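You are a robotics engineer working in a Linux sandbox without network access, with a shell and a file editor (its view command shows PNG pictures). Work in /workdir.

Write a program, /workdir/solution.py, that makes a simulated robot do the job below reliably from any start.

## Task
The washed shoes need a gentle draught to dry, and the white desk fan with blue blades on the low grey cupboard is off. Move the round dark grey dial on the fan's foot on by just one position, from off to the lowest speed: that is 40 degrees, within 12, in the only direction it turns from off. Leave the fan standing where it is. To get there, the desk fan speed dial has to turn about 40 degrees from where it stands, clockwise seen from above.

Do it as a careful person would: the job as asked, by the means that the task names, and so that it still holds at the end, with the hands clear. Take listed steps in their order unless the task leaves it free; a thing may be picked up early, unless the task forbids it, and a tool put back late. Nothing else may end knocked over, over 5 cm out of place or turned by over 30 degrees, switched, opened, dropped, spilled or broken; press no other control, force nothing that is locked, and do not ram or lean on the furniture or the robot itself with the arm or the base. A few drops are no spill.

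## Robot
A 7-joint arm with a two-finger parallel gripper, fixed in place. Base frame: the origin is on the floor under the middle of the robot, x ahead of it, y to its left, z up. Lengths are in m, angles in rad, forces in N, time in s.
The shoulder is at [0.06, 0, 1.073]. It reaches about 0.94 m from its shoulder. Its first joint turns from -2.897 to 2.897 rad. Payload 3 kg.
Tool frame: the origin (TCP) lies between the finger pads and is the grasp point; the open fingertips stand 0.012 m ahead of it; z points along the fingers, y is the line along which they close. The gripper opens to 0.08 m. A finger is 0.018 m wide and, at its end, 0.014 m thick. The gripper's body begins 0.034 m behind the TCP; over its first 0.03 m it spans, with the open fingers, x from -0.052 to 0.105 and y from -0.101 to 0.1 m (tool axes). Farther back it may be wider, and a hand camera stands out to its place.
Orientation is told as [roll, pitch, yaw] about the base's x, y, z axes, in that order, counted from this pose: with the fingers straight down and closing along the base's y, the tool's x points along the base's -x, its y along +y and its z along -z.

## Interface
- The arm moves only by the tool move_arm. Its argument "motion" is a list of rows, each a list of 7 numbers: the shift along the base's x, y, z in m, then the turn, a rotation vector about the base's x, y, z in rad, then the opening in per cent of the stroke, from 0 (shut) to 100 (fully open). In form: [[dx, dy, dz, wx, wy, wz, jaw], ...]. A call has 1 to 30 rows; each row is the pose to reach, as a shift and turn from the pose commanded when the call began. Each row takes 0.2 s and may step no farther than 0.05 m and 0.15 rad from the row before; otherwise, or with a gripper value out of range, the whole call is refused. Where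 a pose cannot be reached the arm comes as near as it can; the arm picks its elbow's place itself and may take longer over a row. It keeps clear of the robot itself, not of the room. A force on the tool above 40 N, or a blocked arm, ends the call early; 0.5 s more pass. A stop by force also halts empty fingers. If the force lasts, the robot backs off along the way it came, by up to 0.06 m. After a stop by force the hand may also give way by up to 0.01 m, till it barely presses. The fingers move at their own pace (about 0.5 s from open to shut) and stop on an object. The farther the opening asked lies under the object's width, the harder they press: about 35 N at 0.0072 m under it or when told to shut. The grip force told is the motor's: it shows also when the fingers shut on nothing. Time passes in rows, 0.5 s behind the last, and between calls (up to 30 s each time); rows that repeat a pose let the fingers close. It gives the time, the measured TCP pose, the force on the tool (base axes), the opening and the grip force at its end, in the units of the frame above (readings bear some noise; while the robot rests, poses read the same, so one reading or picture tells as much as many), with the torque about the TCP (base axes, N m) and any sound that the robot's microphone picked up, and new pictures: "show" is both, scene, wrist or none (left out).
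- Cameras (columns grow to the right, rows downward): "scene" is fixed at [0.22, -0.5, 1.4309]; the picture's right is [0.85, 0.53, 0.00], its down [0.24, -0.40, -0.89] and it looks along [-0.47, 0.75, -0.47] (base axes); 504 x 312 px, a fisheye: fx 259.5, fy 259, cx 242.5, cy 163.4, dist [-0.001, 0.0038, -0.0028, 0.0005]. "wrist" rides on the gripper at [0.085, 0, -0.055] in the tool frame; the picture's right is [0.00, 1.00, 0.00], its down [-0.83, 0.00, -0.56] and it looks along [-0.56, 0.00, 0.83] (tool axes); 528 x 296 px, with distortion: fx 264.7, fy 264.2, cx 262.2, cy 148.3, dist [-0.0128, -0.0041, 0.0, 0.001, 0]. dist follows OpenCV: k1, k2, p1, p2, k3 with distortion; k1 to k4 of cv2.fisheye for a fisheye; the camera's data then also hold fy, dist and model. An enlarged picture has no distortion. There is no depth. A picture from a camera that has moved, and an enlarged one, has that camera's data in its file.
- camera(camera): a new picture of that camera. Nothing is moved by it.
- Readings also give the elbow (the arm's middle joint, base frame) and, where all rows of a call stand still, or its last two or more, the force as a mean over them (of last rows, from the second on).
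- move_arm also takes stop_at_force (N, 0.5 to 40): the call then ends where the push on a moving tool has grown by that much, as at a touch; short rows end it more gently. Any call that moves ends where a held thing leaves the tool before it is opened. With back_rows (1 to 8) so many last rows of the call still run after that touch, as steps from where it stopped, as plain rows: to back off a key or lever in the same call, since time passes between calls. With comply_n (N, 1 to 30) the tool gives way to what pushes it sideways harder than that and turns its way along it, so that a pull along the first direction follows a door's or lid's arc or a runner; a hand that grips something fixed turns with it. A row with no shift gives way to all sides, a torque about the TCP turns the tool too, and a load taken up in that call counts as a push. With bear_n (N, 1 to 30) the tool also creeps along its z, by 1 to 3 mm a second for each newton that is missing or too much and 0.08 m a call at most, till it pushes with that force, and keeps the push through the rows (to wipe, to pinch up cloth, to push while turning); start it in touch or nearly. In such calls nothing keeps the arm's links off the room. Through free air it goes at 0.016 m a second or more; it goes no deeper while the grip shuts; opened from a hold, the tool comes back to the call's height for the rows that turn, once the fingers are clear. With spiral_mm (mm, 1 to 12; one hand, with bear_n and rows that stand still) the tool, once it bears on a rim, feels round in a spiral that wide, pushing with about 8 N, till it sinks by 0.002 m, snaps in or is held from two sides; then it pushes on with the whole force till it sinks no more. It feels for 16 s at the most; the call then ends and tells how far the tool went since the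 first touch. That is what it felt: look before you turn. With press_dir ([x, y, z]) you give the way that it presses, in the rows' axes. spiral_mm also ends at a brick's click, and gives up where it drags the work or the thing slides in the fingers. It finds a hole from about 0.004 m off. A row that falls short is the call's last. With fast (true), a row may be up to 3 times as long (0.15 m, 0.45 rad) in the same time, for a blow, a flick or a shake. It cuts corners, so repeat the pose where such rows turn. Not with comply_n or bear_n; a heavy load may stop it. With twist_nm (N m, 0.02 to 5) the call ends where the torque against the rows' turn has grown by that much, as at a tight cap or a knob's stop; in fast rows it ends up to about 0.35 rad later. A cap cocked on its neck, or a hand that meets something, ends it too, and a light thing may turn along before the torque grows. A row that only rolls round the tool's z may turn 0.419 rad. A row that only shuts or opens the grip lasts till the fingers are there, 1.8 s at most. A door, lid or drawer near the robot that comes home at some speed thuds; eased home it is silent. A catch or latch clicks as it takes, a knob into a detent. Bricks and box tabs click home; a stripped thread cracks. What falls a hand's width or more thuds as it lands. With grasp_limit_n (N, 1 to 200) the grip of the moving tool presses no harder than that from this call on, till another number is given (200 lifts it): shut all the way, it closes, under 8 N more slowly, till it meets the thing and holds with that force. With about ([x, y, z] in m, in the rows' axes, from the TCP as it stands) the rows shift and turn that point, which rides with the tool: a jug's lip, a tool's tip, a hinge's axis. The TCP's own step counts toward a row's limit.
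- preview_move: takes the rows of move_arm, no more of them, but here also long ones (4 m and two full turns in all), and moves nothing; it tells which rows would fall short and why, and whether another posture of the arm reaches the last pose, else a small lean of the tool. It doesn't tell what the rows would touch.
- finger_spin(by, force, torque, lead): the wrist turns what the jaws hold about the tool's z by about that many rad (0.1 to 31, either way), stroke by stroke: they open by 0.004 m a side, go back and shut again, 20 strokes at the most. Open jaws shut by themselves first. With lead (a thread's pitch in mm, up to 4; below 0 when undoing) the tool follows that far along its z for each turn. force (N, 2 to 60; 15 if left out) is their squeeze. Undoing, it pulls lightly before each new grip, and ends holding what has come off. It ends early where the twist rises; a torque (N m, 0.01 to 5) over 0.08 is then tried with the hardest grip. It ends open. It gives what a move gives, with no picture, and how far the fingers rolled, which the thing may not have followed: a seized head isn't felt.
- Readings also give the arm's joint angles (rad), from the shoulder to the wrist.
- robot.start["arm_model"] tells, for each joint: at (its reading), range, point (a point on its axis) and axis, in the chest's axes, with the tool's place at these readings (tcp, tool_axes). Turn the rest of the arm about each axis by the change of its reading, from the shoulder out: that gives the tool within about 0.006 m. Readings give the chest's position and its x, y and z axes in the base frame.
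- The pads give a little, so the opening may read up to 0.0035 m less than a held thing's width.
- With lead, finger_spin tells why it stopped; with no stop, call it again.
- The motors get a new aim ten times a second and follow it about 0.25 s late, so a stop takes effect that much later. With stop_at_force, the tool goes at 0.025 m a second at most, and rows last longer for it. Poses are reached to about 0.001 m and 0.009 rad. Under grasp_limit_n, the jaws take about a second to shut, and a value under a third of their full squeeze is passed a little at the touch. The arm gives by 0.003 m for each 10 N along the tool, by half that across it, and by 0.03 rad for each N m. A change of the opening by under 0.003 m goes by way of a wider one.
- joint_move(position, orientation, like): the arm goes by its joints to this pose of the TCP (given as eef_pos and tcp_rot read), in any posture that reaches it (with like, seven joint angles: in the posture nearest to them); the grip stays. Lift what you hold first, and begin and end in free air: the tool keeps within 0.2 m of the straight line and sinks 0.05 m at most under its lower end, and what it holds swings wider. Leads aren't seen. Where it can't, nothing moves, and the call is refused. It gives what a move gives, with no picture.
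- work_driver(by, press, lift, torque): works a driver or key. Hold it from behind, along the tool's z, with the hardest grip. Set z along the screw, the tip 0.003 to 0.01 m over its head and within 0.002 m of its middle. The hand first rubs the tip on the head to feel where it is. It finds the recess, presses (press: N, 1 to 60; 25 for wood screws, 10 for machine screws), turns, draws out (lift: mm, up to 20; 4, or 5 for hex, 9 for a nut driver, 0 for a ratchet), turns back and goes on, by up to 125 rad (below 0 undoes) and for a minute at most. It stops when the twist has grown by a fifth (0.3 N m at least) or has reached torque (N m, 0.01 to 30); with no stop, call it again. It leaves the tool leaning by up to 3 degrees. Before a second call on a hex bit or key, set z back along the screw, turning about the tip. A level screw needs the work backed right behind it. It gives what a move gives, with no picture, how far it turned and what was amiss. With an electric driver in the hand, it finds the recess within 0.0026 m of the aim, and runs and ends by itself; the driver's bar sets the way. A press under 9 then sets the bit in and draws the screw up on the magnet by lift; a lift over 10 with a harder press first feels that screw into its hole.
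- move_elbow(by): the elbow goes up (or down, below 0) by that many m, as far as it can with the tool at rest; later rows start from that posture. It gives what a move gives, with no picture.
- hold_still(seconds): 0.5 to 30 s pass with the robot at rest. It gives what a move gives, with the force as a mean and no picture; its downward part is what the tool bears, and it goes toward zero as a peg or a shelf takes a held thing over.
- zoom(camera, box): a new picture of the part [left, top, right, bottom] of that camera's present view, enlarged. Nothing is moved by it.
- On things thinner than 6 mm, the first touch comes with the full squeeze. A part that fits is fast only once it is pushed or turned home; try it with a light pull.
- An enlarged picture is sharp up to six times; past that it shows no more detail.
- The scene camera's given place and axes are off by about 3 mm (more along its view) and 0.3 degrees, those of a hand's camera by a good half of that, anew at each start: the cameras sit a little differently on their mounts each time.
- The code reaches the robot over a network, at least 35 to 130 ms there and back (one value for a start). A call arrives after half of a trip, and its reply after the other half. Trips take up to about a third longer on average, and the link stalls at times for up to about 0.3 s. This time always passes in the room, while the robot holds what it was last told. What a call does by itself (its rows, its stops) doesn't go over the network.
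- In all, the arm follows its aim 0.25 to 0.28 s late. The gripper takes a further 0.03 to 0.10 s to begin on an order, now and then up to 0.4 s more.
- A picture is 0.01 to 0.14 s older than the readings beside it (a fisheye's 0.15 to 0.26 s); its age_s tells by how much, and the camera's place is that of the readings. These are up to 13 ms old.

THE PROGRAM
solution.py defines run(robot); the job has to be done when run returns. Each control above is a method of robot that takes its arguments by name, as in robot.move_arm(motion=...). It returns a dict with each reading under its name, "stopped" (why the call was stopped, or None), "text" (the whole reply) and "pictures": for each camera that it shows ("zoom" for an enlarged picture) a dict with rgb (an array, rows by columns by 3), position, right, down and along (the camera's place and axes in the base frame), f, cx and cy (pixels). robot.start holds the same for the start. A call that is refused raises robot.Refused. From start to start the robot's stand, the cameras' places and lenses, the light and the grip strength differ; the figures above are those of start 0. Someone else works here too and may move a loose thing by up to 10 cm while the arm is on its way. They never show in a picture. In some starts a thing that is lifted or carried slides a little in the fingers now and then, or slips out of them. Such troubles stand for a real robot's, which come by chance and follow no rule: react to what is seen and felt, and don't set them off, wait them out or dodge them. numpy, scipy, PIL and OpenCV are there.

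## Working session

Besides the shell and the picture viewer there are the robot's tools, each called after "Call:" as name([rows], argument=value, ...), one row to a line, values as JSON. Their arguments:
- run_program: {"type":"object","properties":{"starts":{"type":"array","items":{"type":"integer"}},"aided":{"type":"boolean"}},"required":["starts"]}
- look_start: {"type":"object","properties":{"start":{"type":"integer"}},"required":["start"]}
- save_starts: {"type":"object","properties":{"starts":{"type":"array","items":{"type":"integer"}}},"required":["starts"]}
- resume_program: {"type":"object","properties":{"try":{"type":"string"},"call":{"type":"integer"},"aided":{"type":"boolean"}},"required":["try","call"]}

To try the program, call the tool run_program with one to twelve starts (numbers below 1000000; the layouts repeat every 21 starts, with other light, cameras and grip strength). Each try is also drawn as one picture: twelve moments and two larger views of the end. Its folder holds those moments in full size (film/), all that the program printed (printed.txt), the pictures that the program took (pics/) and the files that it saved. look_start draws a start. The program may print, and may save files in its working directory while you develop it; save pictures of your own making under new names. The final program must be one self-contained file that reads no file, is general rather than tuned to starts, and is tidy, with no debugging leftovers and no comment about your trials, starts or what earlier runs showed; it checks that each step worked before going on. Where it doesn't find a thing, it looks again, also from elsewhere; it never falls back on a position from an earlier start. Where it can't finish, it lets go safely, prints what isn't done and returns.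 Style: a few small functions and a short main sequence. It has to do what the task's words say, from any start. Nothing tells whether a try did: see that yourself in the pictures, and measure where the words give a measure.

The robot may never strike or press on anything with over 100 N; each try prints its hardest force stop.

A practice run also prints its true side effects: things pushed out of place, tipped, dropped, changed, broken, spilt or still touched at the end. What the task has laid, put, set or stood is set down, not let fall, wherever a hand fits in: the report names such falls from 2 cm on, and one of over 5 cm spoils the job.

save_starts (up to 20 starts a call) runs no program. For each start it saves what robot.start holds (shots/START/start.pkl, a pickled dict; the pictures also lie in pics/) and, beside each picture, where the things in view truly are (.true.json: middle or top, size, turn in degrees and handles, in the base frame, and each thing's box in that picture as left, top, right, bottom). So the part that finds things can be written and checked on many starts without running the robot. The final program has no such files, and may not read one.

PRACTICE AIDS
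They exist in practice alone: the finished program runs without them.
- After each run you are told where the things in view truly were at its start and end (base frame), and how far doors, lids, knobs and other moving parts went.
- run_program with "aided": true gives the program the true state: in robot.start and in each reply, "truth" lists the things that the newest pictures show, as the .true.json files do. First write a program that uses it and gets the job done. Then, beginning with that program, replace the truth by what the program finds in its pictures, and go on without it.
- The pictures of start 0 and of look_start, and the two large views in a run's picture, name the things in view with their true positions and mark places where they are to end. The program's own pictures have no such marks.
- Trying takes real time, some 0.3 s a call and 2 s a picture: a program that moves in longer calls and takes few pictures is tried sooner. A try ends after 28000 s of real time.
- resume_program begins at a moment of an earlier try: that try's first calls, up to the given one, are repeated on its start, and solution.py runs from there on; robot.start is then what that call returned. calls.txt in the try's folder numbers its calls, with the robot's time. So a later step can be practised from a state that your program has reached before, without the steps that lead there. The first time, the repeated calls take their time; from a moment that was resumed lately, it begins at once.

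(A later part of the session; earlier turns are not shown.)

Call:
run_program(starts=[0,1,2,3,4,5,8,10,12,17], aided=true)

```text
start 0: the program ran to its end; ended at 33 s after 35 calls; force stops 0; side effects: none; picture: runs/007_start0/film.png
truly, at the start (base frame, m): desk fan speed dial middle [0.693, 0.439, 0.847], turned to 0.0 degrees (shut 0.0, open 120.0); desk fan vanes middle [0.683, 0.466, 1.065], turned to -0.0 degrees (shut 0.0, open 180.0); desk fan middle [0.669, 0.505, 0.999], turned 20.0 degrees
truly, at the end (base frame, m): desk fan speed dial middle [0.693, 0.439, 0.847], turned to 39.9 degrees (shut 0.0, open 120.0); desk fan vanes middle [0.683, 0.466, 1.065], turned to -0.0 degrees (shut 0.0, open 180.0); desk fan middle [0.669, 0.505, 0.999], turned 20.0 degrees; desk fan plug middle [0.9, 0.497, 0.97], turned -45.0 degrees; washing up bowl middle [0.932, 0.197, 0.875], turned -45.0 degrees; left supply cupboard door middle [0.522, 0.308, 0.64], turned to 0.0 degrees (shut 0.0, open 108.0); desk fan cord middle [0.864, 0.483, 0.843]
truly, parts that move: desk fan speed dial turns from 0 (shut) to 120 (open) degrees: 0 at the start, 0 to 39.9 on the way, 39.9 at the end; desk fan vanes turns from 0 (shut) to 180 (open) degrees: -0 at the start, -0 to -0 on the way, -0 at the end; left supply cupboard door turns from 0 (shut) to 108 (open) degrees: 0 at the start, 0 to 0 on the way, 0 at the end
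923, 0.2777, 1.0148] [  0.2 -15.9  90.1] F [0.1, 0.4, 0.5] M [0.01, -0.01, -0.01] w 0.0801 0.1 q [-0.51, 0.766, 1.115, 1.632, -0.492, 1.037, -0.913] None []
    front [0.693 0.439 0.836] 0.0
go err [-1.  -1.4 -0.4] [0.5997, 0.3194, 0.9656] [ -0.3 -22.1  62. ] F [-0.2, -0.1, 0.4] M [0.01, -0.02, -0.01] w 0.0558 0.1 q [-0.553, 0.518, 1.079, 2.131, -0.485, 0.473, -0.283] None []
    near [0.693 0.439 0.836] 0.0
go err [ 0.   0.2 -1.5] [0.6561, 0.3919, 0.8645] [  0.1 -48.   61.8] F [-0.4, 0.1, 0.6] M [-0.03, 0.0, 0.01] w 0.0558 0.1 q [-0.211, 0.946, 0.728, 1.92, -0.667, -0.152, -0.288] None []
    low [0.693 0.439 0.836] 0.0
go err [-1.  -0.2 -1.6] [0.6906, 0.4362, 0.8519] [  0.2 -48.   61.6] F [0.6, 0.3, -0.2] M [0.01, 0.02, -0.03] w 0.0558 0.0 q [-0.099, 1.073, 0.723, 1.691, -0.637, -0.061, -0.316] None []
go err [-0.4 -0.6  0.6] [0.6931, 0.4354, 0.8541] [ -0.1 -48.   99.2] F [0.6, -0.5, 0.4] M [0.01, 0.01, 0.03] w 0.0558 0.1 q [-0.332, 1.478, 1.232, 1.415, -0.62, 0.716, -1.164] None []
go err [-0.2 -0.6  0.5] [0.6933, 0.4354, 0.854] [ -0.1 -48.   99.2] F [0.2, 0.1, 0.1] M [-0.02, 0.01, -0.02] w 0.0307 20.8 q [-0.332, 1.478, 1.232, 1.415, -0.62, 0.714, -1.164] None ['mean force: [0.05, 0.13, 0.1]']
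go err [-0.8 -0.4  1.1] [0.6907, 0.436, 0.8546] [  0.  -48.2  59.1] F [-1.6, -1.8, 3.6] M [0.03, 0.08, 0.06] w 0.0306 20.7 q [-0.047, 1.033, 0.649, 1.695, -0.661, -0.108, -0.204] None []
go err [-0.8 -0.5  1.1] [0.6907, 0.4359, 0.8546] [  0.  -48.2  59.1] F [0.5, 0.3, 1.3] M [0.02, -0.01, 0.01] w 0.0556 0.0 q [-0.047, 1.033, 0.651, 1.696, -0.66, -0.11, -0.204] None ['mean force: [0.14, 0.27, 0.08]']
    open [0.693 0.439 0.836] 39.9
go err [-0.2  0.7  0.4] [0.6559, 0.3924, 0.8664] [  0.1 -47.9  62. ] F [0.1, 0.2, 0.8] M [0.03, 0.01, -0.01] w 0.0556 0.1 q [-0.218, 0.948, 0.73, 1.913, -0.724, -0.143, -0.237] None []
go err [-1.5 -0.1  0.8] [0.5992, 0.3207, 0.9668] [ -0.1 -22.1  62.3] F [-0.2, 0.2, 0.1] M [0.02, 0.01, -0.02] w 0.0556 0.2 q [-0.576, 0.543, 1.108, 2.124, -0.524, 0.49, -0.265] None []
    near2 [0.693 0.439 0.836] 39.9
go err [-0.5  0.4 -0.2] [0.6925, 0.2794, 1.0158] [  0.2 -15.9  90. ] F [0.9, 0.2, -0.8] M [-0.02, 0.01, -0.02] w 0.0799 0.1 q [-0.518, 0.787, 1.138, 1.627, -0.52, 1.045, -0.894] None []
    front2 [0.693 0.439 0.836] 39.9
go err [ 1.2 -0.2  0.3] [0.5795, 0.275, 1.0363] [ -0.1 -14.2  55.1] F [0.9, 0.2, -0.1] M [-0.01, -0.01, 0.01] w 0.0799 0.1 q [-0.899, 0.328, 1.414, 2.15, -0.314, 0.735, -0.278] None []
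    side2 [0.693 0.439 0.836] 39.9

start 1: the program ran to its end; ended at 32 s after 35 calls; force stops 0; side effects: none; picture: runs/007_start1/film.png
truly, at the start (base frame, m): desk fan speed dial middle [0.657, 0.333, 0.847], turned to 0.0 degrees (shut 0.0, open 120.0)
truly, at the end (base frame, m): desk fan speed dial middle [0.653, 0.34, 0.847], turned to 32.9 degrees (shut 0.0, open 120.0); desk fan vanes middle [0.647, 0.368, 1.065], turned to 1.7 degrees (shut 0.0, open 180.0); desk fan middle [0.638, 0.409, 0.999], turned 12.0 degrees; desk fan plug middle [0.865, 0.391, 0.97], turned -45.0 degrees; washing up bowl middle [0.897, 0.09, 0.875], turned -45.0 degrees; desk fan cord middle [0.828, 0.372, 0.843]; left supply cupboard door middle [0.487, 0.201, 0.64], turned to 0.0 degrees (shut 0.0, open 108.0)
truly, parts that move: desk fan speed dial turns from 0 (shut) to 120 (open) degrees: 0 at the start, 0 to 33.5 on the way, 32.9 at the end; desk fan vanes turns from 0 (shut) to 180 (open) degrees: -0 at the start, -0.1 to 1.7 on the way, 1.7 at the end; left supply cupboard door turns from 0 (shut) to 108 (open) degrees: 0 at the start, 0 to 0 on the way, 0 at the end
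 -0.02, 0.01] w 0.0559 0.1 q [-0.421, 0.754, 0.99, 2.039, 1.618, -0.012, -2.489] None []
    low [0.658 0.333 0.836] 0.0
go err [ -7.2 -11.2   3.2] [0.6494, 0.3192, 0.8567] [ -0.2 -47.9  62.1] F [-0.8, 0.1, 0.4] M [0.03, 0.04, -0.02] w 0.0559 0.0 q [-0.265, 0.808, 0.887, 1.922, 1.436, -0.009, -2.285] stopped in row 2: the force on the tool changed by as much as was asked; the commanded pose now lies on the row's line, as far along as the tool got ['the forearm leant on something, up to 15 N', "stopped in row 2: the force on the tool changed by as much as was asked; the commanded pose now lies on the row's line, as far along as the tool got"]
go err [-0.8  2.  -1.3] [0.6577, 0.332, 0.8522] [  0.5 -48.2  98.7] F [0.9, 0.5, 0.8] M [-0.05, 0.0, 0.04] w 0.0559 0.0 q [-0.115, 0.785, 0.562, 1.756, 0.728, 0.705, -2.016] None ['the forearm leant on something, up to 17 N']
go err [-1.8  2.3 -1. ] [0.6567, 0.3323, 0.8525] [  0.5 -48.2  99. ] F [-3.7, 1.1, 0.6] M [-0.04, 0.19, 0.02] w 0.0308 20.0 q [-0.117, 0.785, 0.564, 1.758, 0.726, 0.709, -2.018] None ['mean force: [-3.33, 0.25, 0.9]']
go err [-0.4  5.9  6.1] [0.6561, 0.3363, 0.8596] [ -0.4 -48.6  59.9] F [-5.2, 8.0, 16.8] M [0.07, -0.15, -0.15] w 0.0314 20.3 q [-0.295, 0.93, 1.004, 1.84, 1.492, -0.147, -2.393] None ['the forearm leant on something, up to 21 N']
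go err [-1.2  5.8  6. ] [0.6553, 0.3362, 0.8595] [ -0.5 -48.5  59.8] F [0.3, -0.5, -0.3] M [-0.03, 0.02, -0.02] w 0.0561 0.0 q [-0.304, 0.937, 1.018, 1.84, 1.504, -0.161, -2.412] None ['mean force: [-0.74, 0.46, 0.6]', 'the forearm leant on something, up to 17 N']
    open [0.654 0.342 0.842] 32.9
go err [-0.9  1.8 -0.7] [0.6202, 0.2875, 0.8653] [  0.1 -48.2  61.8] F [0.4, 0.2, 0.1] M [0.0, 0.03, 0.01] w 0.0561 0.0 q [-0.49, 0.855, 1.091, 2.025, 1.58, -0.103, -2.525] None ['the wrist leant on something, up to 6 N']
go err [-3.4  4.5 -2.2] [0.5623, 0.2193, 0.9638] [  0.1 -22.2  61.9] F [-0.1, -0.1, 0.2] M [0.01, 0.0, -0.03] w 0.0561 0.0 q [-0.077, 0.066, 0.475, 2.388, 0.517, 0.442, -1.129] None []
    near2 [0.653 0.34  0.836] 32.9
go err [-0.6  1.1 -1.8] [0.6574, 0.1741, 1.0142] [  0.1 -16.   90.1] F [-0.6, 0.0, 0.6] M [-0.01, -0.01, 0.02] w 0.08 0.0 q [-0.148, 0.267, 0.398, 1.92, 0.213, 0.922, -1.466] None []
    front2 [0.653 0.34  0.836] 32.9
go err [-0.6  2.7 -3. ] [0.5427, 0.1719, 1.033] [ -0.1 -14.4  54.8] F [0.0, 0.0, 0.0] M [0.01, 0.01, 0.01] w 0.08 0.1 q [-0.11, -0.157, 0.417, 2.396, 0.328, 0.712, -0.878] None []
    side2 [0.653 0.34  0.836] 32.9

start 2: the program ran to its end; ended at 32 s after 34 calls; force stops 0; side effects: none; picture: runs/007_start2/film.png
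truly, at the start (base frame, m): desk fan speed dial middle [0.693, 0.368, 0.847], turned to 0.0 degrees (shut 0.0, open 120.0)
truly, at the end (base frame, m): desk fan speed dial middle [0.693, 0.368, 0.847], turned to 39.7 degrees (shut 0.0, open 120.0); desk fan vanes middle [0.683, 0.395, 1.065], turned to -0.0 degrees (shut 0.0, open 180.0); desk fan middle [0.669, 0.434, 0.999], turned 20.0 degrees; desk fan plug middle [0.9, 0.426, 0.97], turned -45.0 degrees; washing up bowl middle [0.932, 0.126, 0.875], turned -45.0 degrees; left supply cupboard door middle [0.522, 0.237, 0.64], turned to 0.0 degrees (shut 0.0, open 108.0); desk fan cord middle [0.864, 0.412, 0.843]
truly, parts that move: desk fan speed dial turns from 0 (shut) to 120 (open) degrees: 0 at the start, 0 to 39.7 on the way, 39.7 at the end; desk fan vanes turns from 0 (shut) to 180 (open) degrees: -0 at the start, -0 to -0 on the way, -0 at the end; left supply cupboard door turns from 0 (shut) to 108 (open) degrees: 0 at the start, 0 to 0 on the way, 0 at the end
2, 0.2091, 1.0164] [  0.2 -16.   90.1] F [-0.7, 0.1, -0.7] M [0.0, 0.02, 0.02] w 0.0798 0.2 q [-0.67, 0.716, 1.147, 1.716, -0.443, 1.028, -1.021] None []
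    front [0.693 0.368 0.836] 0.0
go err [-0.9 -1.6 -0.4] [0.5998, 0.2482, 0.9656] [  0.  -22.   61.9] F [-0.3, -1.2, 0.9] M [-0.01, -0.01, -0.02] w 0.0559 0.1 q [-0.796, 0.466, 1.192, 2.241, -0.374, 0.457, -0.471] None []
    near [0.693 0.368 0.836] 0.0
go err [-0.3 -0.8 -2.1] [0.6558, 0.3199, 0.8639] [  0.1 -48.   62.2] F [-0.6, 0.7, -0.2] M [-0.02, -0.01, -0.01] w 0.0559 0.1 q [-0.454, 0.949, 0.852, 2.068, -0.545, -0.134, -0.552] None []
    low [0.693 0.368 0.836] 0.0
go err [ 0.3  0.1 -1.2] [0.6919, 0.3655, 0.8523] [  0.2 -48.   62. ] F [-0.2, 0.2, -0.8] M [-0.01, -0.01, 0.02] w 0.0559 0.3 q [-0.298, 1.044, 0.81, 1.855, -0.511, -0.073, -0.55] None []
go err [-0.8 -0.3 -0.6] [0.6927, 0.3647, 0.8529] [ -0.1 -47.9  99.2] F [-0.6, -0.6, 0.2] M [0.0, 0.0, 0.0] w 0.0559 0.0 q [-0.499, 1.412, 1.203, 1.569, -0.552, 0.707, -1.244] None []
go err [-0.1  0.1 -0.6] [0.6934, 0.3651, 0.8529] [ -0.1 -47.8  99.2] F [0.0, 0.2, 0.3] M [-0.04, -0.03, 0.0] w 0.0308 18.1 q [-0.496, 1.412, 1.203, 1.566, -0.55, 0.709, -1.244] None ['mean force: [-0.05, -0.14, -0.04]']
go err [-0.5  0.1 -0.3] [0.691, 0.3655, 0.8532] [  0.3 -48.1  59. ] F [-1.2, 2.1, -0.5] M [0.02, -0.06, 0.03] w 0.0307 18.0 q [-0.25, 1.002, 0.754, 1.871, -0.483, -0.129, -0.492] None []
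go err [ 0.5 -1.3 -0.3] [0.692, 0.3641, 0.8532] [  0.3 -48.2  59. ] F [-0.2, -0.6, -0.4] M [0.01, -0.04, -0.02] w 0.0559 0.1 q [-0.253, 1.004, 0.756, 1.869, -0.485, -0.127, -0.494] None ['mean force: [-0.44, 0.4, -0.63]']
    open [0.693 0.368 0.836] 39.7
go err [-0.6 -0.3  0.1] [0.6555, 0.3204, 0.8661] [ -0.2 -48.2  61.9] F [0.1, 0.4, -0.2] M [-0.01, 0.02, 0.0] w 0.0559 0.0 q [-0.443, 0.939, 0.843, 2.07, -0.553, -0.148, -0.529] None []
go err [-1.1 -0.2 -0.7] [0.5996, 0.2496, 0.9653] [  0.  -22.3  61.7] F [0.2, -0.4, 0.8] M [0.02, 0.0, 0.02] w 0.0559 0.0 q [-0.812, 0.49, 1.21, 2.239, -0.428, 0.457, -0.429] None []
    near2 [0.693 0.368 0.836] 39.7
go err [-0.7 -0.5 -0.5] [0.6923, 0.2075, 1.0155] [ -0.1 -16.1  90.2] F [0.5, 0.1, 1.2] M [-0.06, 0.0, 0.0] w 0.08 0.0 q [-0.7, 0.738, 1.183, 1.73, -0.482, 1.026, -1.002] None []
    front2 [0.693 0.368 0.836] 39.7
go err [-1.3 -0.7 -0.6] [0.577, 0.2035, 1.0354] [ -0.2 -13.9  54.8] F [-0.4, -0.1, -0.2] M [0.01, 0.01, 0.03] w 0.08 0.2 q [-1.288, 0.297, 1.672, 2.255, -0.244, 0.723, -0.431] None []
    side2 [0.693 0.368 0.836] 39.7

start 3: the program ran to its end; ended at 34 s after 34 calls; force stops 0; side effects: none; picture: runs/007_start3/film.png
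truly, at the start (base frame, m): desk fan speed dial middle [0.693, 0.439, 0.847], turned to 0.0 degrees (shut 0.0, open 120.0)
truly, at the end (base frame, m): desk fan speed dial middle [0.693, 0.439, 0.847], turned to 40.2 degrees (shut 0.0, open 120.0); desk fan vanes middle [0.683, 0.466, 1.065], turned to 24230.5 degrees (shut 0.0, open 180.0); desk fan middle [0.669, 0.505, 0.999], turned 20.0 degrees; desk fan plug middle [0.9, 0.497, 0.97], turned -45.0 degrees; washing up bowl middle [0.932, 0.196, 0.875], turned -45.0 degrees; left supply cupboard door middle [0.522, 0.307, 0.64], turned to 0.0 degrees (shut 0.0, open 108.0); desk fan cord middle [0.864, 0.483, 0.843]
truly, parts that move: desk fan speed dial turns from 0 (shut) to 120 (open) degrees: 0 at the start, 0 to 40.2 on the way, 40.2 at the end; desk fan vanes turns from 0 (shut) to 180 (open) degrees: -0 at the start, -0 to 24230.5 on the way, 24230.5 at the end; left supply cupboard door turns from 0 (shut) to 108 (open) degrees: 0 at the start, 0 to 0 on the way, 0 at the end
 ] [0.693, 0.2791, 1.016] [  0.  -16.1  90. ] F [0.4, 0.4, 0.2] M [0.03, 0.02, -0.02] w 0.0799 0.1 q [-0.508, 0.764, 1.114, 1.63, -0.489, 1.03, -0.911] None []
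    front [0.693 0.439 0.836] 0.0
go err [-0.4  0.  -0.4] [0.6003, 0.3208, 0.9656] [  0.  -21.9  62.1] F [-0.4, 0.0, 0.1] M [-0.01, 0.0, 0.02] w 0.0559 0.0 q [-0.552, 0.525, 1.08, 2.122, -0.483, 0.483, -0.288] None []
    near [0.693 0.439 0.836] 0.0
go err [ 0.4 -0.4 -0.2] [0.6565, 0.3913, 0.8658] [  0.3 -47.9  62. ] F [1.2, 0.2, -0.3] M [-0.01, 0.01, 0.0] w 0.0559 0.0 q [-0.225, 0.951, 0.742, 1.92, -0.668, -0.141, -0.297] None []
    low [0.693 0.439 0.836] 0.0
go err [ 0.3  0.  -0.6] [0.6919, 0.4364, 0.8529] [  0.3 -47.9  61.9] F [0.9, 0.9, -0.6] M [0.0, -0.02, 0.01] w 0.0559 0.1 q [-0.108, 1.08, 0.737, 1.686, -0.641, -0.049, -0.326] None []
go err [ 0.3 -0.8 -0.1] [0.6938, 0.4352, 0.8534] [ -0.2 -48.   99.1] F [-0.8, 0.2, 0.5] M [0.01, -0.04, -0.02] w 0.0559 0.1 q [-0.332, 1.478, 1.23, 1.414, -0.62, 0.71, -1.164] None []
go err [-0.4  0.3  0.4] [0.6931, 0.4363, 0.8539] [ -0.4 -48.   99.2] F [0.8, -0.1, 0.2] M [0.03, -0.01, -0.02] w 0.0308 18.3 q [-0.337, 1.494, 1.246, 1.415, -0.649, 0.716, -1.148] None ['mean force: [0.13, 0.29, 0.12]']
go err [-0.4 -0.   0.6] [0.6911, 0.4364, 0.8541] [  0.3 -47.9  58.9] F [-3.6, -0.8, 3.0] M [0.11, 0.19, -0.02] w 0.0308 17.7 q [-0.051, 1.038, 0.66, 1.691, -0.656, -0.096, -0.211] None []
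go err [-0.4 -0.1 -0.3] [0.6911, 0.4363, 0.8532] [  0.3 -47.9  58.9] F [0.3, -0.4, 0.2] M [0.03, -0.04, 0.02] w 0.0555 0.0 q [-0.051, 1.04, 0.658, 1.691, -0.656, -0.098, -0.213] None ['mean force: [-0.18, 0.22, 0.63]']
    open [0.693 0.439 0.836] 40.2
go err [-0.2  0.6 -0.5] [0.6559, 0.3923, 0.8655] [  0.  -48.   61.9] F [0.1, 0.3, 0.5] M [0.0, 0.02, 0.0] w 0.0555 0.1 q [-0.213, 0.946, 0.723, 1.915, -0.717, -0.152, -0.241] None []
go err [ 0.3  0.3 -0.2] [0.601, 0.3211, 0.9658] [  0.2 -22.2  61.8] F [0.2, 0.1, -0.3] M [0.01, 0.0, 0.01] w 0.0555 0.0 q [-0.588, 0.565, 1.121, 2.115, -0.559, 0.501, -0.236] None []
    near2 [0.693 0.439 0.836] 40.2
go err [-0.3  1.   0.1] [0.6927, 0.28, 1.0161] [  0.  -15.9  90.5] F [-0.2, -0.1, -0.4] M [-0.05, -0.01, 0.02] w 0.0797 0.0 q [-0.529, 0.805, 1.159, 1.623, -0.545, 1.054, -0.888] None []
    front2 [0.693 0.439 0.836] 40.2
go err [ 0.   0.  -0.3] [0.5783, 0.2752, 1.0357] [  0.1 -14.1  54.9] F [0.1, 0.4, 0.3] M [-0.05, 0.01, 0.03] w 0.0797 0.1 q [-0.909, 0.346, 1.428, 2.15, -0.34, 0.742, -0.258] None []
    side2 [0.693 0.439 0.836] 40.2

start 4: the program ran to its end; ended at 33 s after 34 calls; force stops 0; side effects: none; picture: runs/007_start4/film.png
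truly, at the start (base frame, m): desk fan speed dial middle [0.657, 0.333, 0.847], turned to 0.0 degrees (shut 0.0, open 120.0)
truly, at the end (base frame, m): desk fan speed dial middle [0.665, 0.341, 0.847], turned to 27.8 degrees (shut 0.0, open 120.0); desk fan vanes middle [0.659, 0.368, 1.065], turned to 0.8 degrees (shut 0.0, open 180.0); desk fan middle [0.65, 0.409, 0.999], turned 13.0 degrees; desk fan plug middle [0.865, 0.391, 0.97], turned -45.0 degrees; washing up bowl middle [0.897, 0.09, 0.875], turned -45.0 degrees; left supply cupboard door middle [0.487, 0.201, 0.64], turned to 0.0 degrees (shut 0.0, open 108.0); desk fan cord middle [0.837, 0.371, 0.843]
truly, parts that move: desk fan speed dial turns from 0 (shut) to 120 (open) degrees: 0 at the start, 0 to 28.1 on the way, 27.8 at the end; desk fan vanes turns from 0 (shut) to 180 (open) degrees: -0 at the start, -0.3 to 0.8 on the way, 0.8 at the end; left supply cupboard door turns from 0 (shut) to 108 (open) degrees: 0 at the start, 0 to 0 on the way, 0 at the end
q [-0.447, 0.784, 1.018, 2.037, 1.613, -0.03, -2.51] None ['the forearm leant on something, up to 10 N']
    low [0.661 0.332 0.836] 0.0
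go err [ -9.4 -11.    1.9] [0.6502, 0.3184, 0.8554] [ -0.1 -48.1  62.1] F [0.1, 0.3, -0.1] M [-0.01, -0.02, -0.03] w 0.056 0.0 q [-0.283, 0.827, 0.908, 1.92, 1.429, -0.021, -2.297] stopped in row 3: the force on the tool changed by as much as was asked; the commanded pose now lies on the row's line, as far along as the tool got ['the forearm leant on something, up to 15 N', "stopped in row 3: the force on the tool changed by as much as was asked; the commanded pose now lies on the row's line, as far along as the tool got"]
go err [1.1 1.1 0.3] [0.6626, 0.3301, 0.8538] [  0.2 -47.7  98.9] F [1.0, -0.9, -0.7] M [0.01, 0.0, 0.0] w 0.056 0.1 q [-0.113, 0.789, 0.559, 1.744, 0.71, 0.71, -2.002] None ['the forearm leant on something, up to 14 N']
go err [0.  1.2 0.5] [0.6615, 0.3302, 0.854] [  0.2 -47.7  98.8] F [-3.2, -0.7, -0.2] M [0.0, -0.01, -0.01] w 0.0305 21.2 q [-0.115, 0.787, 0.56, 1.749, 0.714, 0.707, -2.004] None ['mean force: [-2.59, -0.24, 0.85]']
go err [1.1 4.2 4.1] [0.6606, 0.3336, 0.8576] [ -0.9 -48.   60. ] F [-6.4, 8.5, 0.7] M [-0.23, -0.26, 0.16] w 0.0306 20.9 q [-0.276, 0.909, 0.97, 1.85, 1.431, -0.131, -2.314] None ['the forearm leant on something, up to 20 N']
go err [1.1 4.2 4.6] [0.6606, 0.3336, 0.8581] [ -0.9 -48.   60. ] F [0.0, 0.4, -0.1] M [0.0, 0.02, 0.01] w 0.0563 0.0 q [-0.276, 0.908, 0.97, 1.85, 1.429, -0.133, -2.313] None ['mean force: [-1.16, 0.74, 0.13]', 'the forearm leant on something, up to 17 N']
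    open [0.665 0.343 0.842] 27.8
go err [1.9 1.6 1. ] [0.626, 0.2863, 0.867] [ -0.4 -47.9  62.2] F [-0.8, -0.1, 0.7] M [0.01, 0.02, 0.0] w 0.0563 0.1 q [-0.476, 0.831, 1.066, 2.039, 1.471, -0.084, -2.403] None ['the forearm leant on something, up to 7 N']
go err [-1.7  2.2  1.6] [0.567, 0.216, 0.9676] [ -0.1 -21.9  62. ] F [-0.4, 0.1, -0.1] M [-0.03, -0.01, 0.0] w 0.0563 0.1 q [-0.073, 0.066, 0.461, 2.374, 0.494, 0.459, -1.119] None []
    near2 [0.665 0.341 0.836] 27.8
go err [0.6 3.6 0.6] [0.6616, 0.1756, 1.0166] [ -0.1 -15.8  90.2] F [0.1, 0.0, -0.2] M [0.01, 0.02, 0.0] w 0.0802 0.1 q [-0.141, 0.278, 0.391, 1.901, 0.204, 0.929, -1.457] None []
    front2 [0.665 0.341 0.836] 27.8
go err [-0.3 -0.3  1.2] [0.546, 0.1679, 1.0372] [ -0.1 -14.2  54.7] F [0.3, 0.4, -0.8] M [0.01, -0.01, 0.0] w 0.0802 0.0 q [-0.105, -0.155, 0.401, 2.382, 0.319, 0.728, -0.876] None []
    side2 [0.665 0.341 0.836] 27.8

start 5: the program ran to its end; ended at 31 s after 34 calls; force stops 0; side effects: none; picture: runs/007_start5/film.png
truly, at the start (base frame, m): desk fan speed dial middle [0.693, 0.369, 0.847], turned to 0.0 degrees (shut 0.0, open 120.0)
truly, at the end (base frame, m): desk fan speed dial middle [0.693, 0.369, 0.847], turned to 40.1 degrees (shut 0.0, open 120.0); desk fan vanes middle [0.683, 0.395, 1.065], turned to 22663.0 degrees (shut 0.0, open 180.0); desk fan middle [0.669, 0.434, 0.999], turned 20.0 degrees; desk fan plug middle [0.9, 0.426, 0.97], turned -45.0 degrees; washing up bowl middle [0.932, 0.126, 0.875], turned -45.0 degrees; left supply cupboard door middle [0.522, 0.237, 0.64], turned to 0.0 degrees (shut 0.0, open 108.0); desk fan cord middle [0.864, 0.412, 0.843]
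truly, parts that move: desk fan speed dial turns from 0 (shut) to 120 (open) degrees: 0 at the start, 0 to 40.1 on the way, 40.1 at the end; desk fan vanes turns from 0 (shut) to 180 (open) degrees: -0 at the start, -0 to 22663 on the way, 22663 at the end; left supply cupboard door turns from 0 (shut) to 108 (open) degrees: 0 at the start, 0 to 0 on the way, 0 at the end
0.2089, 1.0154] [  0.4 -16.2  90.2] F [-1.3, 0.3, -0.1] M [0.01, 0.09, 0.0] w 0.08 0.1 q [-0.672, 0.717, 1.147, 1.717, -0.442, 1.028, -1.025] None []
    front [0.693 0.369 0.836] 0.0
go err [ 0.1 -0.6  0.3] [0.6008, 0.2502, 0.9663] [  0.  -22.   61.7] F [0.1, -0.9, 0.2] M [0.07, 0.0, 0.0] w 0.0556 0.1 q [-0.782, 0.461, 1.183, 2.234, -0.367, 0.457, -0.468] None []
    near [0.693 0.369 0.836] 0.0
go err [-0.5  0.6 -0.4] [0.6556, 0.3223, 0.8656] [  0.  -47.8  62.3] F [-0.7, 0.4, -0.1] M [-0.04, 0.0, -0.06] w 0.0556 0.0 q [-0.445, 0.942, 0.85, 2.066, -0.538, -0.133, -0.55] None []
    low [0.693 0.369 0.836] 0.0
go err [-0.7 -0.5 -0.4] [0.6909, 0.3659, 0.8531] [  0.  -47.8  62.1] F [-0.7, -1.0, -0.1] M [0.04, -0.03, 0.0] w 0.0556 0.0 q [-0.293, 1.033, 0.803, 1.859, -0.504, -0.075, -0.548] None []
go err [-0.5  0.3  0.2] [0.693, 0.3663, 0.8537] [  0.1 -48.1  99.1] F [0.5, -0.1, 0.3] M [-0.01, -0.01, -0.02] w 0.0556 0.1 q [-0.496, 1.414, 1.204, 1.564, -0.546, 0.71, -1.246] None []
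go err [-0.3  0.1  0.3] [0.6932, 0.3661, 0.8538] [  0.1 -48.   99. ] F [0.4, -0.7, -0.5] M [-0.01, 0.0, 0.01] w 0.0306 21.9 q [-0.496, 1.412, 1.204, 1.566, -0.546, 0.709, -1.246] None ['mean force: [0.34, 0.22, -0.12]']
go err [-0.1 -0.1  0.6] [0.6914, 0.3663, 0.8541] [  0.4 -48.   58.9] F [-1.5, 0.5, 2.3] M [0.08, 0.11, 0.02] w 0.0306 22.1 q [-0.248, 1.0, 0.754, 1.868, -0.48, -0.124, -0.492] None []
go err [ 0.  -0.4 -0.5] [0.6915, 0.366, 0.853] [ -0.2 -48.2  58.9] F [0.2, 0.0, 0.9] M [-0.01, 0.01, -0.01] w 0.0557 0.1 q [-0.232, 0.993, 0.737, 1.871, -0.475, -0.145, -0.485] None ['mean force: [0.14, -0.37, 0.67]']
    open [0.693 0.369 0.836] 40.1
go err [-0.4 -0.  -0.6] [0.6557, 0.3217, 0.8654] [  0.1 -48.1  62.1] F [-0.4, -0.7, 0.0] M [-0.01, 0.0, -0.03] w 0.0557 0.0 q [-0.447, 0.946, 0.85, 2.065, -0.555, -0.138, -0.534] None []
go err [ 0.   0.2 -0.2] [0.6007, 0.251, 0.9658] [ -0.1 -22.1  62. ] F [-0.5, 0.7, 0.2] M [-0.04, -0.03, -0.02] w 0.0557 0.0 q [-0.803, 0.49, 1.204, 2.232, -0.426, 0.463, -0.433] None []
    near2 [0.693 0.369 0.836] 40.1
go err [-0.5  0.3  0.2] [0.6925, 0.2093, 1.0162] [  0.3 -15.9  90.1] F [0.6, 0.3, -0.3] M [-0.03, -0.02, -0.01] w 0.0796 0.1 q [-0.689, 0.738, 1.176, 1.719, -0.478, 1.038, -0.998] None []
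    front2 [0.693 0.369 0.836] 40.1
go err [ 0.6 -0.3 -0.6] [0.5789, 0.2049, 1.0354] [  0.1 -14.2  54.9] F [0.9, -0.3, -0.5] M [0.02, 0.03, 0.0] w 0.0796 0.0 q [-1.264, 0.304, 1.648, 2.246, -0.246, 0.724, -0.433] None []
    side2 [0.693 0.369 0.836] 40.1

start 8: the program ran to its end; ended at 31 s after 35 calls; force stops 0; side effects: none; picture: runs/007_start8/film.png
truly, at the start (base frame, m): desk fan speed dial middle [0.693, 0.368, 0.847], turned to 0.0 degrees (shut 0.0, open 120.0)
truly, at the end (base frame, m): desk fan speed dial middle [0.693, 0.368, 0.847], turned to 40.3 degrees (shut 0.0, open 120.0); desk fan vanes middle [0.683, 0.395, 1.065], turned to 23927.1 degrees (shut 0.0, open 180.0); desk fan middle [0.669, 0.434, 0.999], turned 20.0 degrees; desk fan plug middle [0.9, 0.426, 0.97], turned -45.0 degrees; washing up bowl middle [0.932, 0.126, 0.875], turned -45.0 degrees; left supply cupboard door middle [0.522, 0.237, 0.64], turned to 0.0 degrees (shut 0.0, open 108.0); desk fan cord middle [0.864, 0.412, 0.843]
truly, parts that move: desk fan speed dial turns from 0 (shut) to 120 (open) degrees: 0 at the start, 0 to 40.4 on the way, 40.3 at the end; desk fan vanes turns from 0 (shut) to 180 (open) degrees: -0 at the start, -0 to 23927.1 on the way, 23927.1 at the end; left supply cupboard door turns from 0 (shut) to 108 (open) degrees: 0 at the start, 0 to 0 on the way, 0 at the end
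.2079, 1.0152] [  0.2 -16.   90.1] F [1.8, 0.0, -0.2] M [0.01, 0.08, 0.0] w 0.08 0.2 q [-0.675, 0.717, 1.148, 1.719, -0.447, 1.025, -1.021] None []
    front [0.693 0.368 0.836] 0.0
go err [ 0.  -0.4  0.4] [0.6007, 0.2494, 0.9664] [ -0.1 -21.9  62.1] F [0.1, 1.1, -0.4] M [0.0, -0.01, 0.03] w 0.0557 0.0 q [-0.778, 0.454, 1.18, 2.236, -0.349, 0.459, -0.49] None []
    near [0.693 0.368 0.836] 0.0
go err [-0.4 -0.1 -0.4] [0.6557, 0.3206, 0.8656] [  0.3 -47.8  61.8] F [-0.4, 0.2, 0.2] M [-0.03, -0.02, -0.01] w 0.0557 0.0 q [-0.447, 0.939, 0.852, 2.072, -0.513, -0.134, -0.565] None []
    low [0.693 0.368 0.836] 0.0
go err [-0.2 -1.8  0.4] [0.6914, 0.3636, 0.8539] [  0.3 -47.8  61.7] F [0.4, 0.0, -0.1] M [-0.01, -0.01, -0.02] w 0.0557 0.0 q [-0.298, 1.03, 0.808, 1.864, -0.482, -0.075, -0.567] None []
go err [-0.4 -0.9  0.5] [0.6931, 0.3641, 0.854] [ -0.2 -48.   99.2] F [0.0, -0.2, 0.0] M [-0.02, -0.01, 0.03] w 0.0557 0.1 q [-0.503, 1.419, 1.211, 1.567, -0.562, 0.712, -1.241] None []
go err [-0.3 -0.7  0.7] [0.6932, 0.3643, 0.8542] [ -0.2 -48.   99.3] F [0.8, -0.1, -0.6] M [0.0, -0.01, -0.01] w 0.0306 20.8 q [-0.503, 1.421, 1.211, 1.567, -0.562, 0.712, -1.241] None ['mean force: [0.23, 0.18, 0.15]']
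go err [-0.9 -0.4  0.8] [0.6906, 0.365, 0.8543] [  0.3 -47.8  58.6] F [-2.6, -1.9, 2.4] M [0.08, 0.12, 0.01] w 0.0306 20.5 q [-0.241, 0.99, 0.742, 1.871, -0.497, -0.129, -0.461] None []
go err [0.  0.5 0. ] [0.6915, 0.3659, 0.8535] [ -0.2 -48.2  59. ] F [-0.3, 0.8, -0.4] M [0.03, 0.01, -0.03] w 0.0558 0.0 q [-0.236, 0.995, 0.737, 1.868, -0.499, -0.14, -0.466] None ['mean force: [-0.79, -0.91, 0.39]']
    open [0.693 0.368 0.836] 40.3
go err [ 0.5  0.6 -0.1] [0.6566, 0.3213, 0.8659] [ -0.1 -48.   61.8] F [-0.7, 0.0, -0.4] M [0.03, -0.04, -0.02] w 0.0558 0.0 q [-0.442, 0.941, 0.84, 2.061, -0.574, -0.141, -0.508] None []
go err [ 0.1 -0.3 -0.1] [0.6008, 0.2495, 0.9659] [  0.2 -22.1  61.8] F [-0.4, 0.0, 0.8] M [-0.03, 0.0, -0.04] w 0.0558 0.0 q [-0.812, 0.497, 1.21, 2.231, -0.429, 0.471, -0.431] None []
    near2 [0.693 0.368 0.836] 40.3
go err [ 0.4 -0.5  0.1] [0.6934, 0.2075, 1.0161] [  0.1 -15.9  90.1] F [0.8, 0.3, -0.5] M [-0.02, -0.02, -0.02] w 0.0796 0.1 q [-0.693, 0.742, 1.18, 1.719, -0.483, 1.037, -0.998] None []
    front2 [0.693 0.368 0.836] 40.3
go err [ 0.6 -1.   0.4] [0.5789, 0.2032, 1.0364] [ -0.3 -14.2  54.7] F [0.5, 0.0, 0.5] M [0.03, 0.0, -0.03] w 0.0796 0.1 q [-1.279, 0.298, 1.662, 2.25, -0.248, 0.721, -0.429] None []
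    side2 [0.693 0.368 0.836] 40.3

start 10: the program ran to its end; ended at 33 s after 35 calls; force stops 0; side effects: none; picture: runs/007_start10/film.png
truly, at the start (base frame, m): desk fan speed dial middle [0.657, 0.333, 0.847], turned to 0.0 degrees (shut 0.0, open 120.0); desk fan vanes middle [0.648, 0.36, 1.065], turned to -0.0 degrees (shut 0.0, open 180.0); desk fan middle [0.633, 0.399, 0.999], turned 20.0 degrees
truly, at the end (base frame, m): desk fan speed dial middle [0.661, 0.345, 0.847], turned to 22.9 degrees (shut 0.0, open 120.0); desk fan vanes middle [0.653, 0.372, 1.065], turned to -0.1 degrees (shut 0.0, open 180.0); desk fan middle [0.641, 0.412, 0.999], turned 16.0 degrees; desk fan plug middle [0.865, 0.391, 0.97], turned -45.0 degrees; washing up bowl middle [0.897, 0.09, 0.875], turned -45.0 degrees; left supply cupboard door middle [0.487, 0.201, 0.64], turned to 0.0 degrees (shut 0.0, open 108.0); desk fan cord middle [0.832, 0.379, 0.843]
truly, parts that move: desk fan speed dial turns from 0 (shut) to 120 (open) degrees: 0 at the start, 0 to 26.8 on the way, 22.9 at the end; desk fan vanes turns from 0 (shut) to 180 (open) degrees: -0 at the start, -1.4 to -0 on the way, -0.1 at the end; left supply cupboard door turns from 0 (shut) to 108 (open) degrees: 0 at the start, 0 to 0 on the way, 0 at the end
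, up to 13 N', 'stops so far: 1', "stopped in row 3: the force on the tool changed by as much as was asked; the commanded pose now lies on the row's line, as far along as the tool got"]
go err [-3.5 -4.2  3. ] [0.657, 0.3248, 0.8565] [ -0.5 -48.2  65.2] F [-0.9, 0.4, 0.7] M [0.02, -0.01, 0.06] w 0.0565 0.7 q [-0.239, 0.801, 0.845, 1.918, 1.288, 0.051, -2.164] stopped in row 2: the force on the tool changed by as much as was asked; the commanded pose now lies on the row's line, as far along as the tool got ['the forearm leant on something, up to 9 N', 'stops so far: 1', "stopped in row 2: the force on the tool changed by as much as was asked; the commanded pose now lies on the row's line, as far along as the tool got"]
go err [-2.8  1.4 -0.3] [0.6577, 0.3304, 0.8532] [  0.6 -48.   98.8] F [-4.6, -0.4, 1.7] M [0.06, -0.12, -0.05] w 0.0299 19.6 q [-0.126, 0.787, 0.572, 1.758, 0.71, 0.707, -2.005] None ['the forearm leant on something, up to 19 N', 'stops so far: 1']
go err [-3.1  3.7  6.5] [0.6554, 0.3331, 0.86] [ -0.6 -48.4  60.9] F [-8.1, 5.5, 16.3] M [0.12, -0.15, 0.3] w 0.0297 16.1 q [-0.281, 0.887, 0.963, 1.874, 1.414, -0.103, -2.293] None ['the forearm leant on something, up to 19 N', 'stops so far: 1']
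go err [-3.5  3.4  5.8] [0.655, 0.3328, 0.8593] [ -0.8 -48.2  61.3] F [0.2, -1.0, 0.0] M [0.0, -0.02, -0.01] w 0.0558 0.1 q [-0.283, 0.883, 0.962, 1.881, 1.41, -0.099, -2.293] None ['mean force: [-0.94, -0.62, 0.68]', 'the forearm leant on something, up to 17 N', 'stops so far: 1']
    open [0.663 0.347 0.842] 22.9
go err [-1.2  1.  -0.1] [0.6219, 0.2857, 0.8659] [  0.  -47.9  61.8] F [-1.2, 0.2, 0.2] M [-0.01, -0.07, -0.03] w 0.0558 0.1 q [-0.496, 0.852, 1.091, 2.042, 1.494, -0.105, -2.438] None ['the forearm leant on something, up to 6 N', 'stops so far: 1']
go err [-1.2  0.  -0.4] [0.5665, 0.2138, 0.9656] [  0.2 -22.   61.9] F [0.2, -0.7, 0.7] M [0.0, 0.0, 0.02] w 0.0558 0.0 q [-0.091, 0.07, 0.473, 2.377, 0.504, 0.457, -1.131] None ['stops so far: 1']
    near2 [0.661 0.345 0.836] 22.9
go err [-0.7  1.1 -0.7] [0.6593, 0.1731, 1.0153] [  0.2 -15.9  90.1] F [-0.2, 0.8, 0.3] M [-0.01, 0.01, -0.01] w 0.0797 0.0 q [-0.155, 0.274, 0.403, 1.909, 0.208, 0.93, -1.463] None ['stops so far: 1']
    front2 [0.661 0.345 0.836] 22.9
go err [ 0.   0.8 -0.7] [0.5453, 0.169, 1.0353] [  0.  -14.   54.6] F [0.2, 0.2, -0.3] M [0.01, 0.01, 0.03] w 0.0797 0.0 q [-0.119, -0.154, 0.419, 2.384, 0.318, 0.726, -0.871] None ['stops so far: 1']
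    side2 [0.661 0.345 0.836] 22.9

start 12: the program ran to its end; ended at 31 s after 34 calls; force stops 0; side effects: none; picture: runs/007_start12/film.png
truly, at the start (base frame, m): desk fan speed dial middle [0.693, 0.369, 0.847], turned to 0.0 degrees (shut 0.0, open 120.0)
truly, at the end (base frame, m): desk fan speed dial middle [0.693, 0.369, 0.847], turned to 40.1 degrees (shut 0.0, open 120.0); desk fan vanes middle [0.683, 0.395, 1.065], turned to 23067.5 degrees (shut 0.0, open 180.0); desk fan middle [0.669, 0.434, 0.999], turned 20.0 degrees; desk fan plug middle [0.9, 0.426, 0.97], turned -45.0 degrees; washing up bowl middle [0.932, 0.126, 0.875], turned -45.0 degrees; left supply cupboard door middle [0.522, 0.237, 0.64], turned to 0.0 degrees (shut 0.0, open 108.0); desk fan cord middle [0.864, 0.412, 0.843]
truly, parts that move: desk fan speed dial turns from 0 (shut) to 120 (open) degrees: 0 at the start, 0 to 40.1 on the way, 40.1 at the end; desk fan vanes turns from 0 (shut) to 180 (open) degrees: -0 at the start, -0 to 23067.5 on the way, 23067.5 at the end; left supply cupboard door turns from 0 (shut) to 108 (open) degrees: 0 at the start, 0 to 0 on the way, 0 at the end
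0.2091, 1.015] [  0.1 -15.8  90.1] F [-0.2, 0.5, -0.1] M [0.0, 0.0, -0.04] w 0.0801 0.0 q [-0.672, 0.716, 1.147, 1.721, -0.447, 1.025, -1.018] None []
    front [0.693 0.369 0.836] 0.0
go err [-0.3 -0.1 -0.5] [0.6004, 0.2507, 0.9655] [ -0.1 -22.1  62. ] F [0.4, 0.7, 0.3] M [-0.02, 0.04, 0.02] w 0.0559 0.1 q [-0.784, 0.464, 1.185, 2.238, -0.372, 0.452, -0.469] None []
    near [0.693 0.369 0.836] 0.0
go err [-1.  -0.2  0.3] [0.6551, 0.3215, 0.8663] [  0.  -47.9  62.1] F [-0.4, 0.3, 0.0] M [-0.06, 0.01, 0.0] w 0.0559 0.0 q [-0.449, 0.941, 0.852, 2.07, -0.539, -0.134, -0.546] None []
    low [0.693 0.369 0.836] 0.0
go err [-0.5  0.3  0.3] [0.6911, 0.3667, 0.8538] [  0.1 -47.9  62. ] F [0.3, -0.1, -0.1] M [-0.01, 0.0, -0.02] w 0.0559 0.0 q [-0.291, 1.035, 0.805, 1.857, -0.506, -0.075, -0.546] None []
go err [-0.7 -0.2 -0.3] [0.6928, 0.3658, 0.8532] [ -0.3 -48.1  99.6] F [0.6, -0.4, 0.1] M [-0.01, 0.02, 0.03] w 0.0559 0.1 q [-0.496, 1.415, 1.206, 1.564, -0.548, 0.71, -1.251] None []
go err [-0.4 -0.6 -0.1] [0.6931, 0.3654, 0.8534] [ -0.2 -48.   99.1] F [-0.1, 0.1, -0.3] M [0.0, 0.0, 0.0] w 0.0306 16.2 q [-0.497, 1.412, 1.203, 1.569, -0.548, 0.702, -1.244] None ['mean force: [-0.03, 0.0, -0.09]']
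go err [-0.3 -0.4  0.3] [0.6912, 0.366, 0.8538] [  0.2 -47.8  58.8] F [-3.8, -2.4, 0.0] M [0.06, 0.17, -0.03] w 0.0306 17.2 q [-0.237, 0.991, 0.742, 1.869, -0.476, -0.131, -0.482] None []
go err [ 0.  -0.2  0.1] [0.6915, 0.3662, 0.8536] [  0.2 -47.8  58.8] F [0.2, -0.3, -0.2] M [-0.04, -0.03, -0.02] w 0.0555 0.0 q [-0.237, 0.991, 0.742, 1.869, -0.476, -0.129, -0.483] None ['mean force: [-0.69, -0.45, -0.43]']
    open [0.693 0.369 0.836] 40.1
go err [-0.2  1.3  0.2] [0.6559, 0.323, 0.8662] [ -0.1 -47.8  62.2] F [0.2, 0.8, -0.3] M [-0.01, 0.0, 0.0] w 0.0555 0.1 q [-0.44, 0.939, 0.845, 2.063, -0.553, -0.133, -0.529] None []
go err [-0.2  0.1  0.4] [0.6005, 0.2509, 0.9664] [ -0.1 -22.   62.2] F [0.5, 0.4, -0.4] M [-0.04, 0.0, -0.02] w 0.0555 0.0 q [-0.806, 0.49, 1.208, 2.231, -0.424, 0.471, -0.438] None []
    near2 [0.693 0.369 0.836] 40.1
go err [-0.6 -0.5  0.3] [0.6924, 0.2085, 1.0163] [ -0.1 -16.   90.3] F [-0.6, 0.6, 0.1] M [0.02, -0.03, -0.01] w 0.0799 0.0 q [-0.695, 0.737, 1.18, 1.726, -0.478, 1.03, -1.004] None []
    front2 [0.693 0.369 0.836] 40.1
go err [-0.3  0.7 -0.5] [0.578, 0.2059, 1.0355] [ -0.1 -14.   54.9] F [-0.1, 0.6, 0.1] M [0.0, -0.03, -0.03] w 0.0799 0.0 q [-1.269, 0.297, 1.655, 2.25, -0.243, 0.723, -0.433] None []
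    side2 [0.693 0.369 0.836] 40.1

start 17: the program ran to its end; ended at 35 s after 34 calls; force stops 0; side effects: none; picture: runs/007_start17/film.png
truly, at the start (base frame, m): desk fan speed dial middle [0.693, 0.368, 0.847], turned to 0.0 degrees (shut 0.0, open 120.0)
truly, at the end (base frame, m): desk fan speed dial middle [0.693, 0.368, 0.847], turned to 39.7 degrees (shut 0.0, open 120.0); desk fan vanes middle [0.683, 0.395, 1.065], turned to -0.0 degrees (shut 0.0, open 180.0); desk fan middle [0.669, 0.434, 0.999], turned 20.0 degrees; desk fan plug middle [0.9, 0.426, 0.97], turned -45.0 degrees; washing up bowl middle [0.932, 0.126, 0.875], turned -45.0 degrees; left supply cupboard door middle [0.522, 0.237, 0.64], turned to 0.0 degrees (shut 0.0, open 108.0); desk fan cord middle [0.864, 0.412, 0.843]
truly, parts that move: desk fan speed dial turns from 0 (shut) to 120 (open) degrees: 0 at the start, 0 to 39.7 on the way, 39.7 at the end; desk fan vanes turns from 0 (shut) to 180 (open) degrees: -0 at the start, -0 to -0 on the way, -0 at the end; left supply cupboard door turns from 0 (shut) to 108 (open) degrees: 0 at the start, 0 to 0 on the way, 0 at the end
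0.6925, 0.2078, 1.0145] [  0.3 -15.9  90.2] F [-0.5, -1.2, -0.1] M [0.03, 0.01, -0.01] w 0.0799 0.2 q [-0.677, 0.716, 1.15, 1.724, -0.445, 1.025, -1.023] None []
    front [0.693 0.368 0.836] 0.0
go err [-0.8  0.1 -0.6] [0.5999, 0.2499, 0.9654] [  0.  -22.1  62. ] F [-0.1, 0.3, 0.3] M [0.0, -0.01, 0.01] w 0.0558 0.0 q [-0.778, 0.456, 1.178, 2.239, -0.347, 0.45, -0.489] None []
    near [0.693 0.368 0.836] 0.0
go err [0.9 0.4 0.4] [0.657, 0.3211, 0.8664] [  0.1 -48.   62.1] F [-0.2, -0.1, -0.1] M [0.01, 0.0, 0.01] w 0.0558 0.0 q [-0.45, 0.944, 0.857, 2.068, -0.517, -0.131, -0.572] None []
    low [0.693 0.368 0.836] 0.0
go err [ 0.8 -0.2  0.4] [0.6924, 0.3652, 0.8539] [  0.1 -48.   62. ] F [0.0, 0.9, 0.0] M [-0.01, 0.01, 0.01] w 0.0558 0.0 q [-0.297, 1.037, 0.812, 1.859, -0.485, -0.072, -0.571] None []
go err [-0.4 -0.3  0.5] [0.6931, 0.3647, 0.854] [ -0.1 -47.9  99. ] F [0.0, -0.2, 0.0] M [-0.04, 0.02, -0.03] w 0.0558 0.0 q [-0.501, 1.417, 1.21, 1.569, -0.56, 0.71, -1.237] None []
go err [-0.4 -0.2  0.4] [0.6931, 0.3648, 0.8539] [ -0.1 -47.9  99. ] F [-0.2, 0.0, -0.8] M [0.0, 0.03, 0.02] w 0.0306 18.0 q [-0.501, 1.415, 1.208, 1.569, -0.56, 0.709, -1.237] None ['mean force: [0.33, 0.2, 0.07]']
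go err [-0.7 -0.3  0.9] [0.6908, 0.3651, 0.8544] [  0.2 -48.2  59. ] F [-2.5, -0.4, 2.0] M [0.04, 0.0, -0.03] w 0.0306 17.8 q [-0.248, 0.998, 0.749, 1.871, -0.501, -0.133, -0.471] None []
go err [-0.7 -0.3 -0.2] [0.6908, 0.3651, 0.8533] [  0.2 -48.2  59. ] F [0.2, 0.1, -0.4] M [-0.01, -0.01, -0.01] w 0.0559 0.0 q [-0.248, 1.0, 0.749, 1.871, -0.501, -0.134, -0.473] None ['mean force: [-0.34, 0.36, 0.42]']
    open [0.693 0.368 0.836] 39.7
go err [ 0.  -0.1 -0.7] [0.6561, 0.3206, 0.8653] [ -0.1 -48.2  62.1] F [0.4, 0.4, 0.0] M [-0.01, 0.0, 0.04] w 0.0559 0.1 q [-0.45, 0.948, 0.846, 2.063, -0.576, -0.14, -0.518] None []
go err [-2.3 -0.5  0.4] [0.5984, 0.2493, 0.9664] [  0.2 -22.1  61.6] F [-0.4, -1.2, -0.6] M [0.07, 0.04, 0.01] w 0.0559 0.1 q [-0.822, 0.492, 1.22, 2.239, -0.428, 0.466, -0.426] None []
    near2 [0.693 0.368 0.836] 39.7
go err [-0.4  2.5  2.5] [0.6926, 0.2105, 1.0185] [  0.2 -15.8  90. ] F [0.1, 0.6, 0.1] M [-0.05, -0.02, -0.03] w 0.0797 0.0 q [-0.691, 0.74, 1.183, 1.717, -0.483, 1.042, -0.991] None []
    front2 [0.693 0.368 0.836] 39.7
go err [-0.8 -0.4 -1.1] [0.5775, 0.2038, 1.0349] [ -0.3 -13.9  54.9] F [0.3, -0.8, 0.9] M [0.01, 0.01, 0.02] w 0.0797 0.0 q [-1.276, 0.302, 1.658, 2.251, -0.255, 0.724, -0.426] None []
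    side2 [0.693 0.368 0.836] 39.7
```

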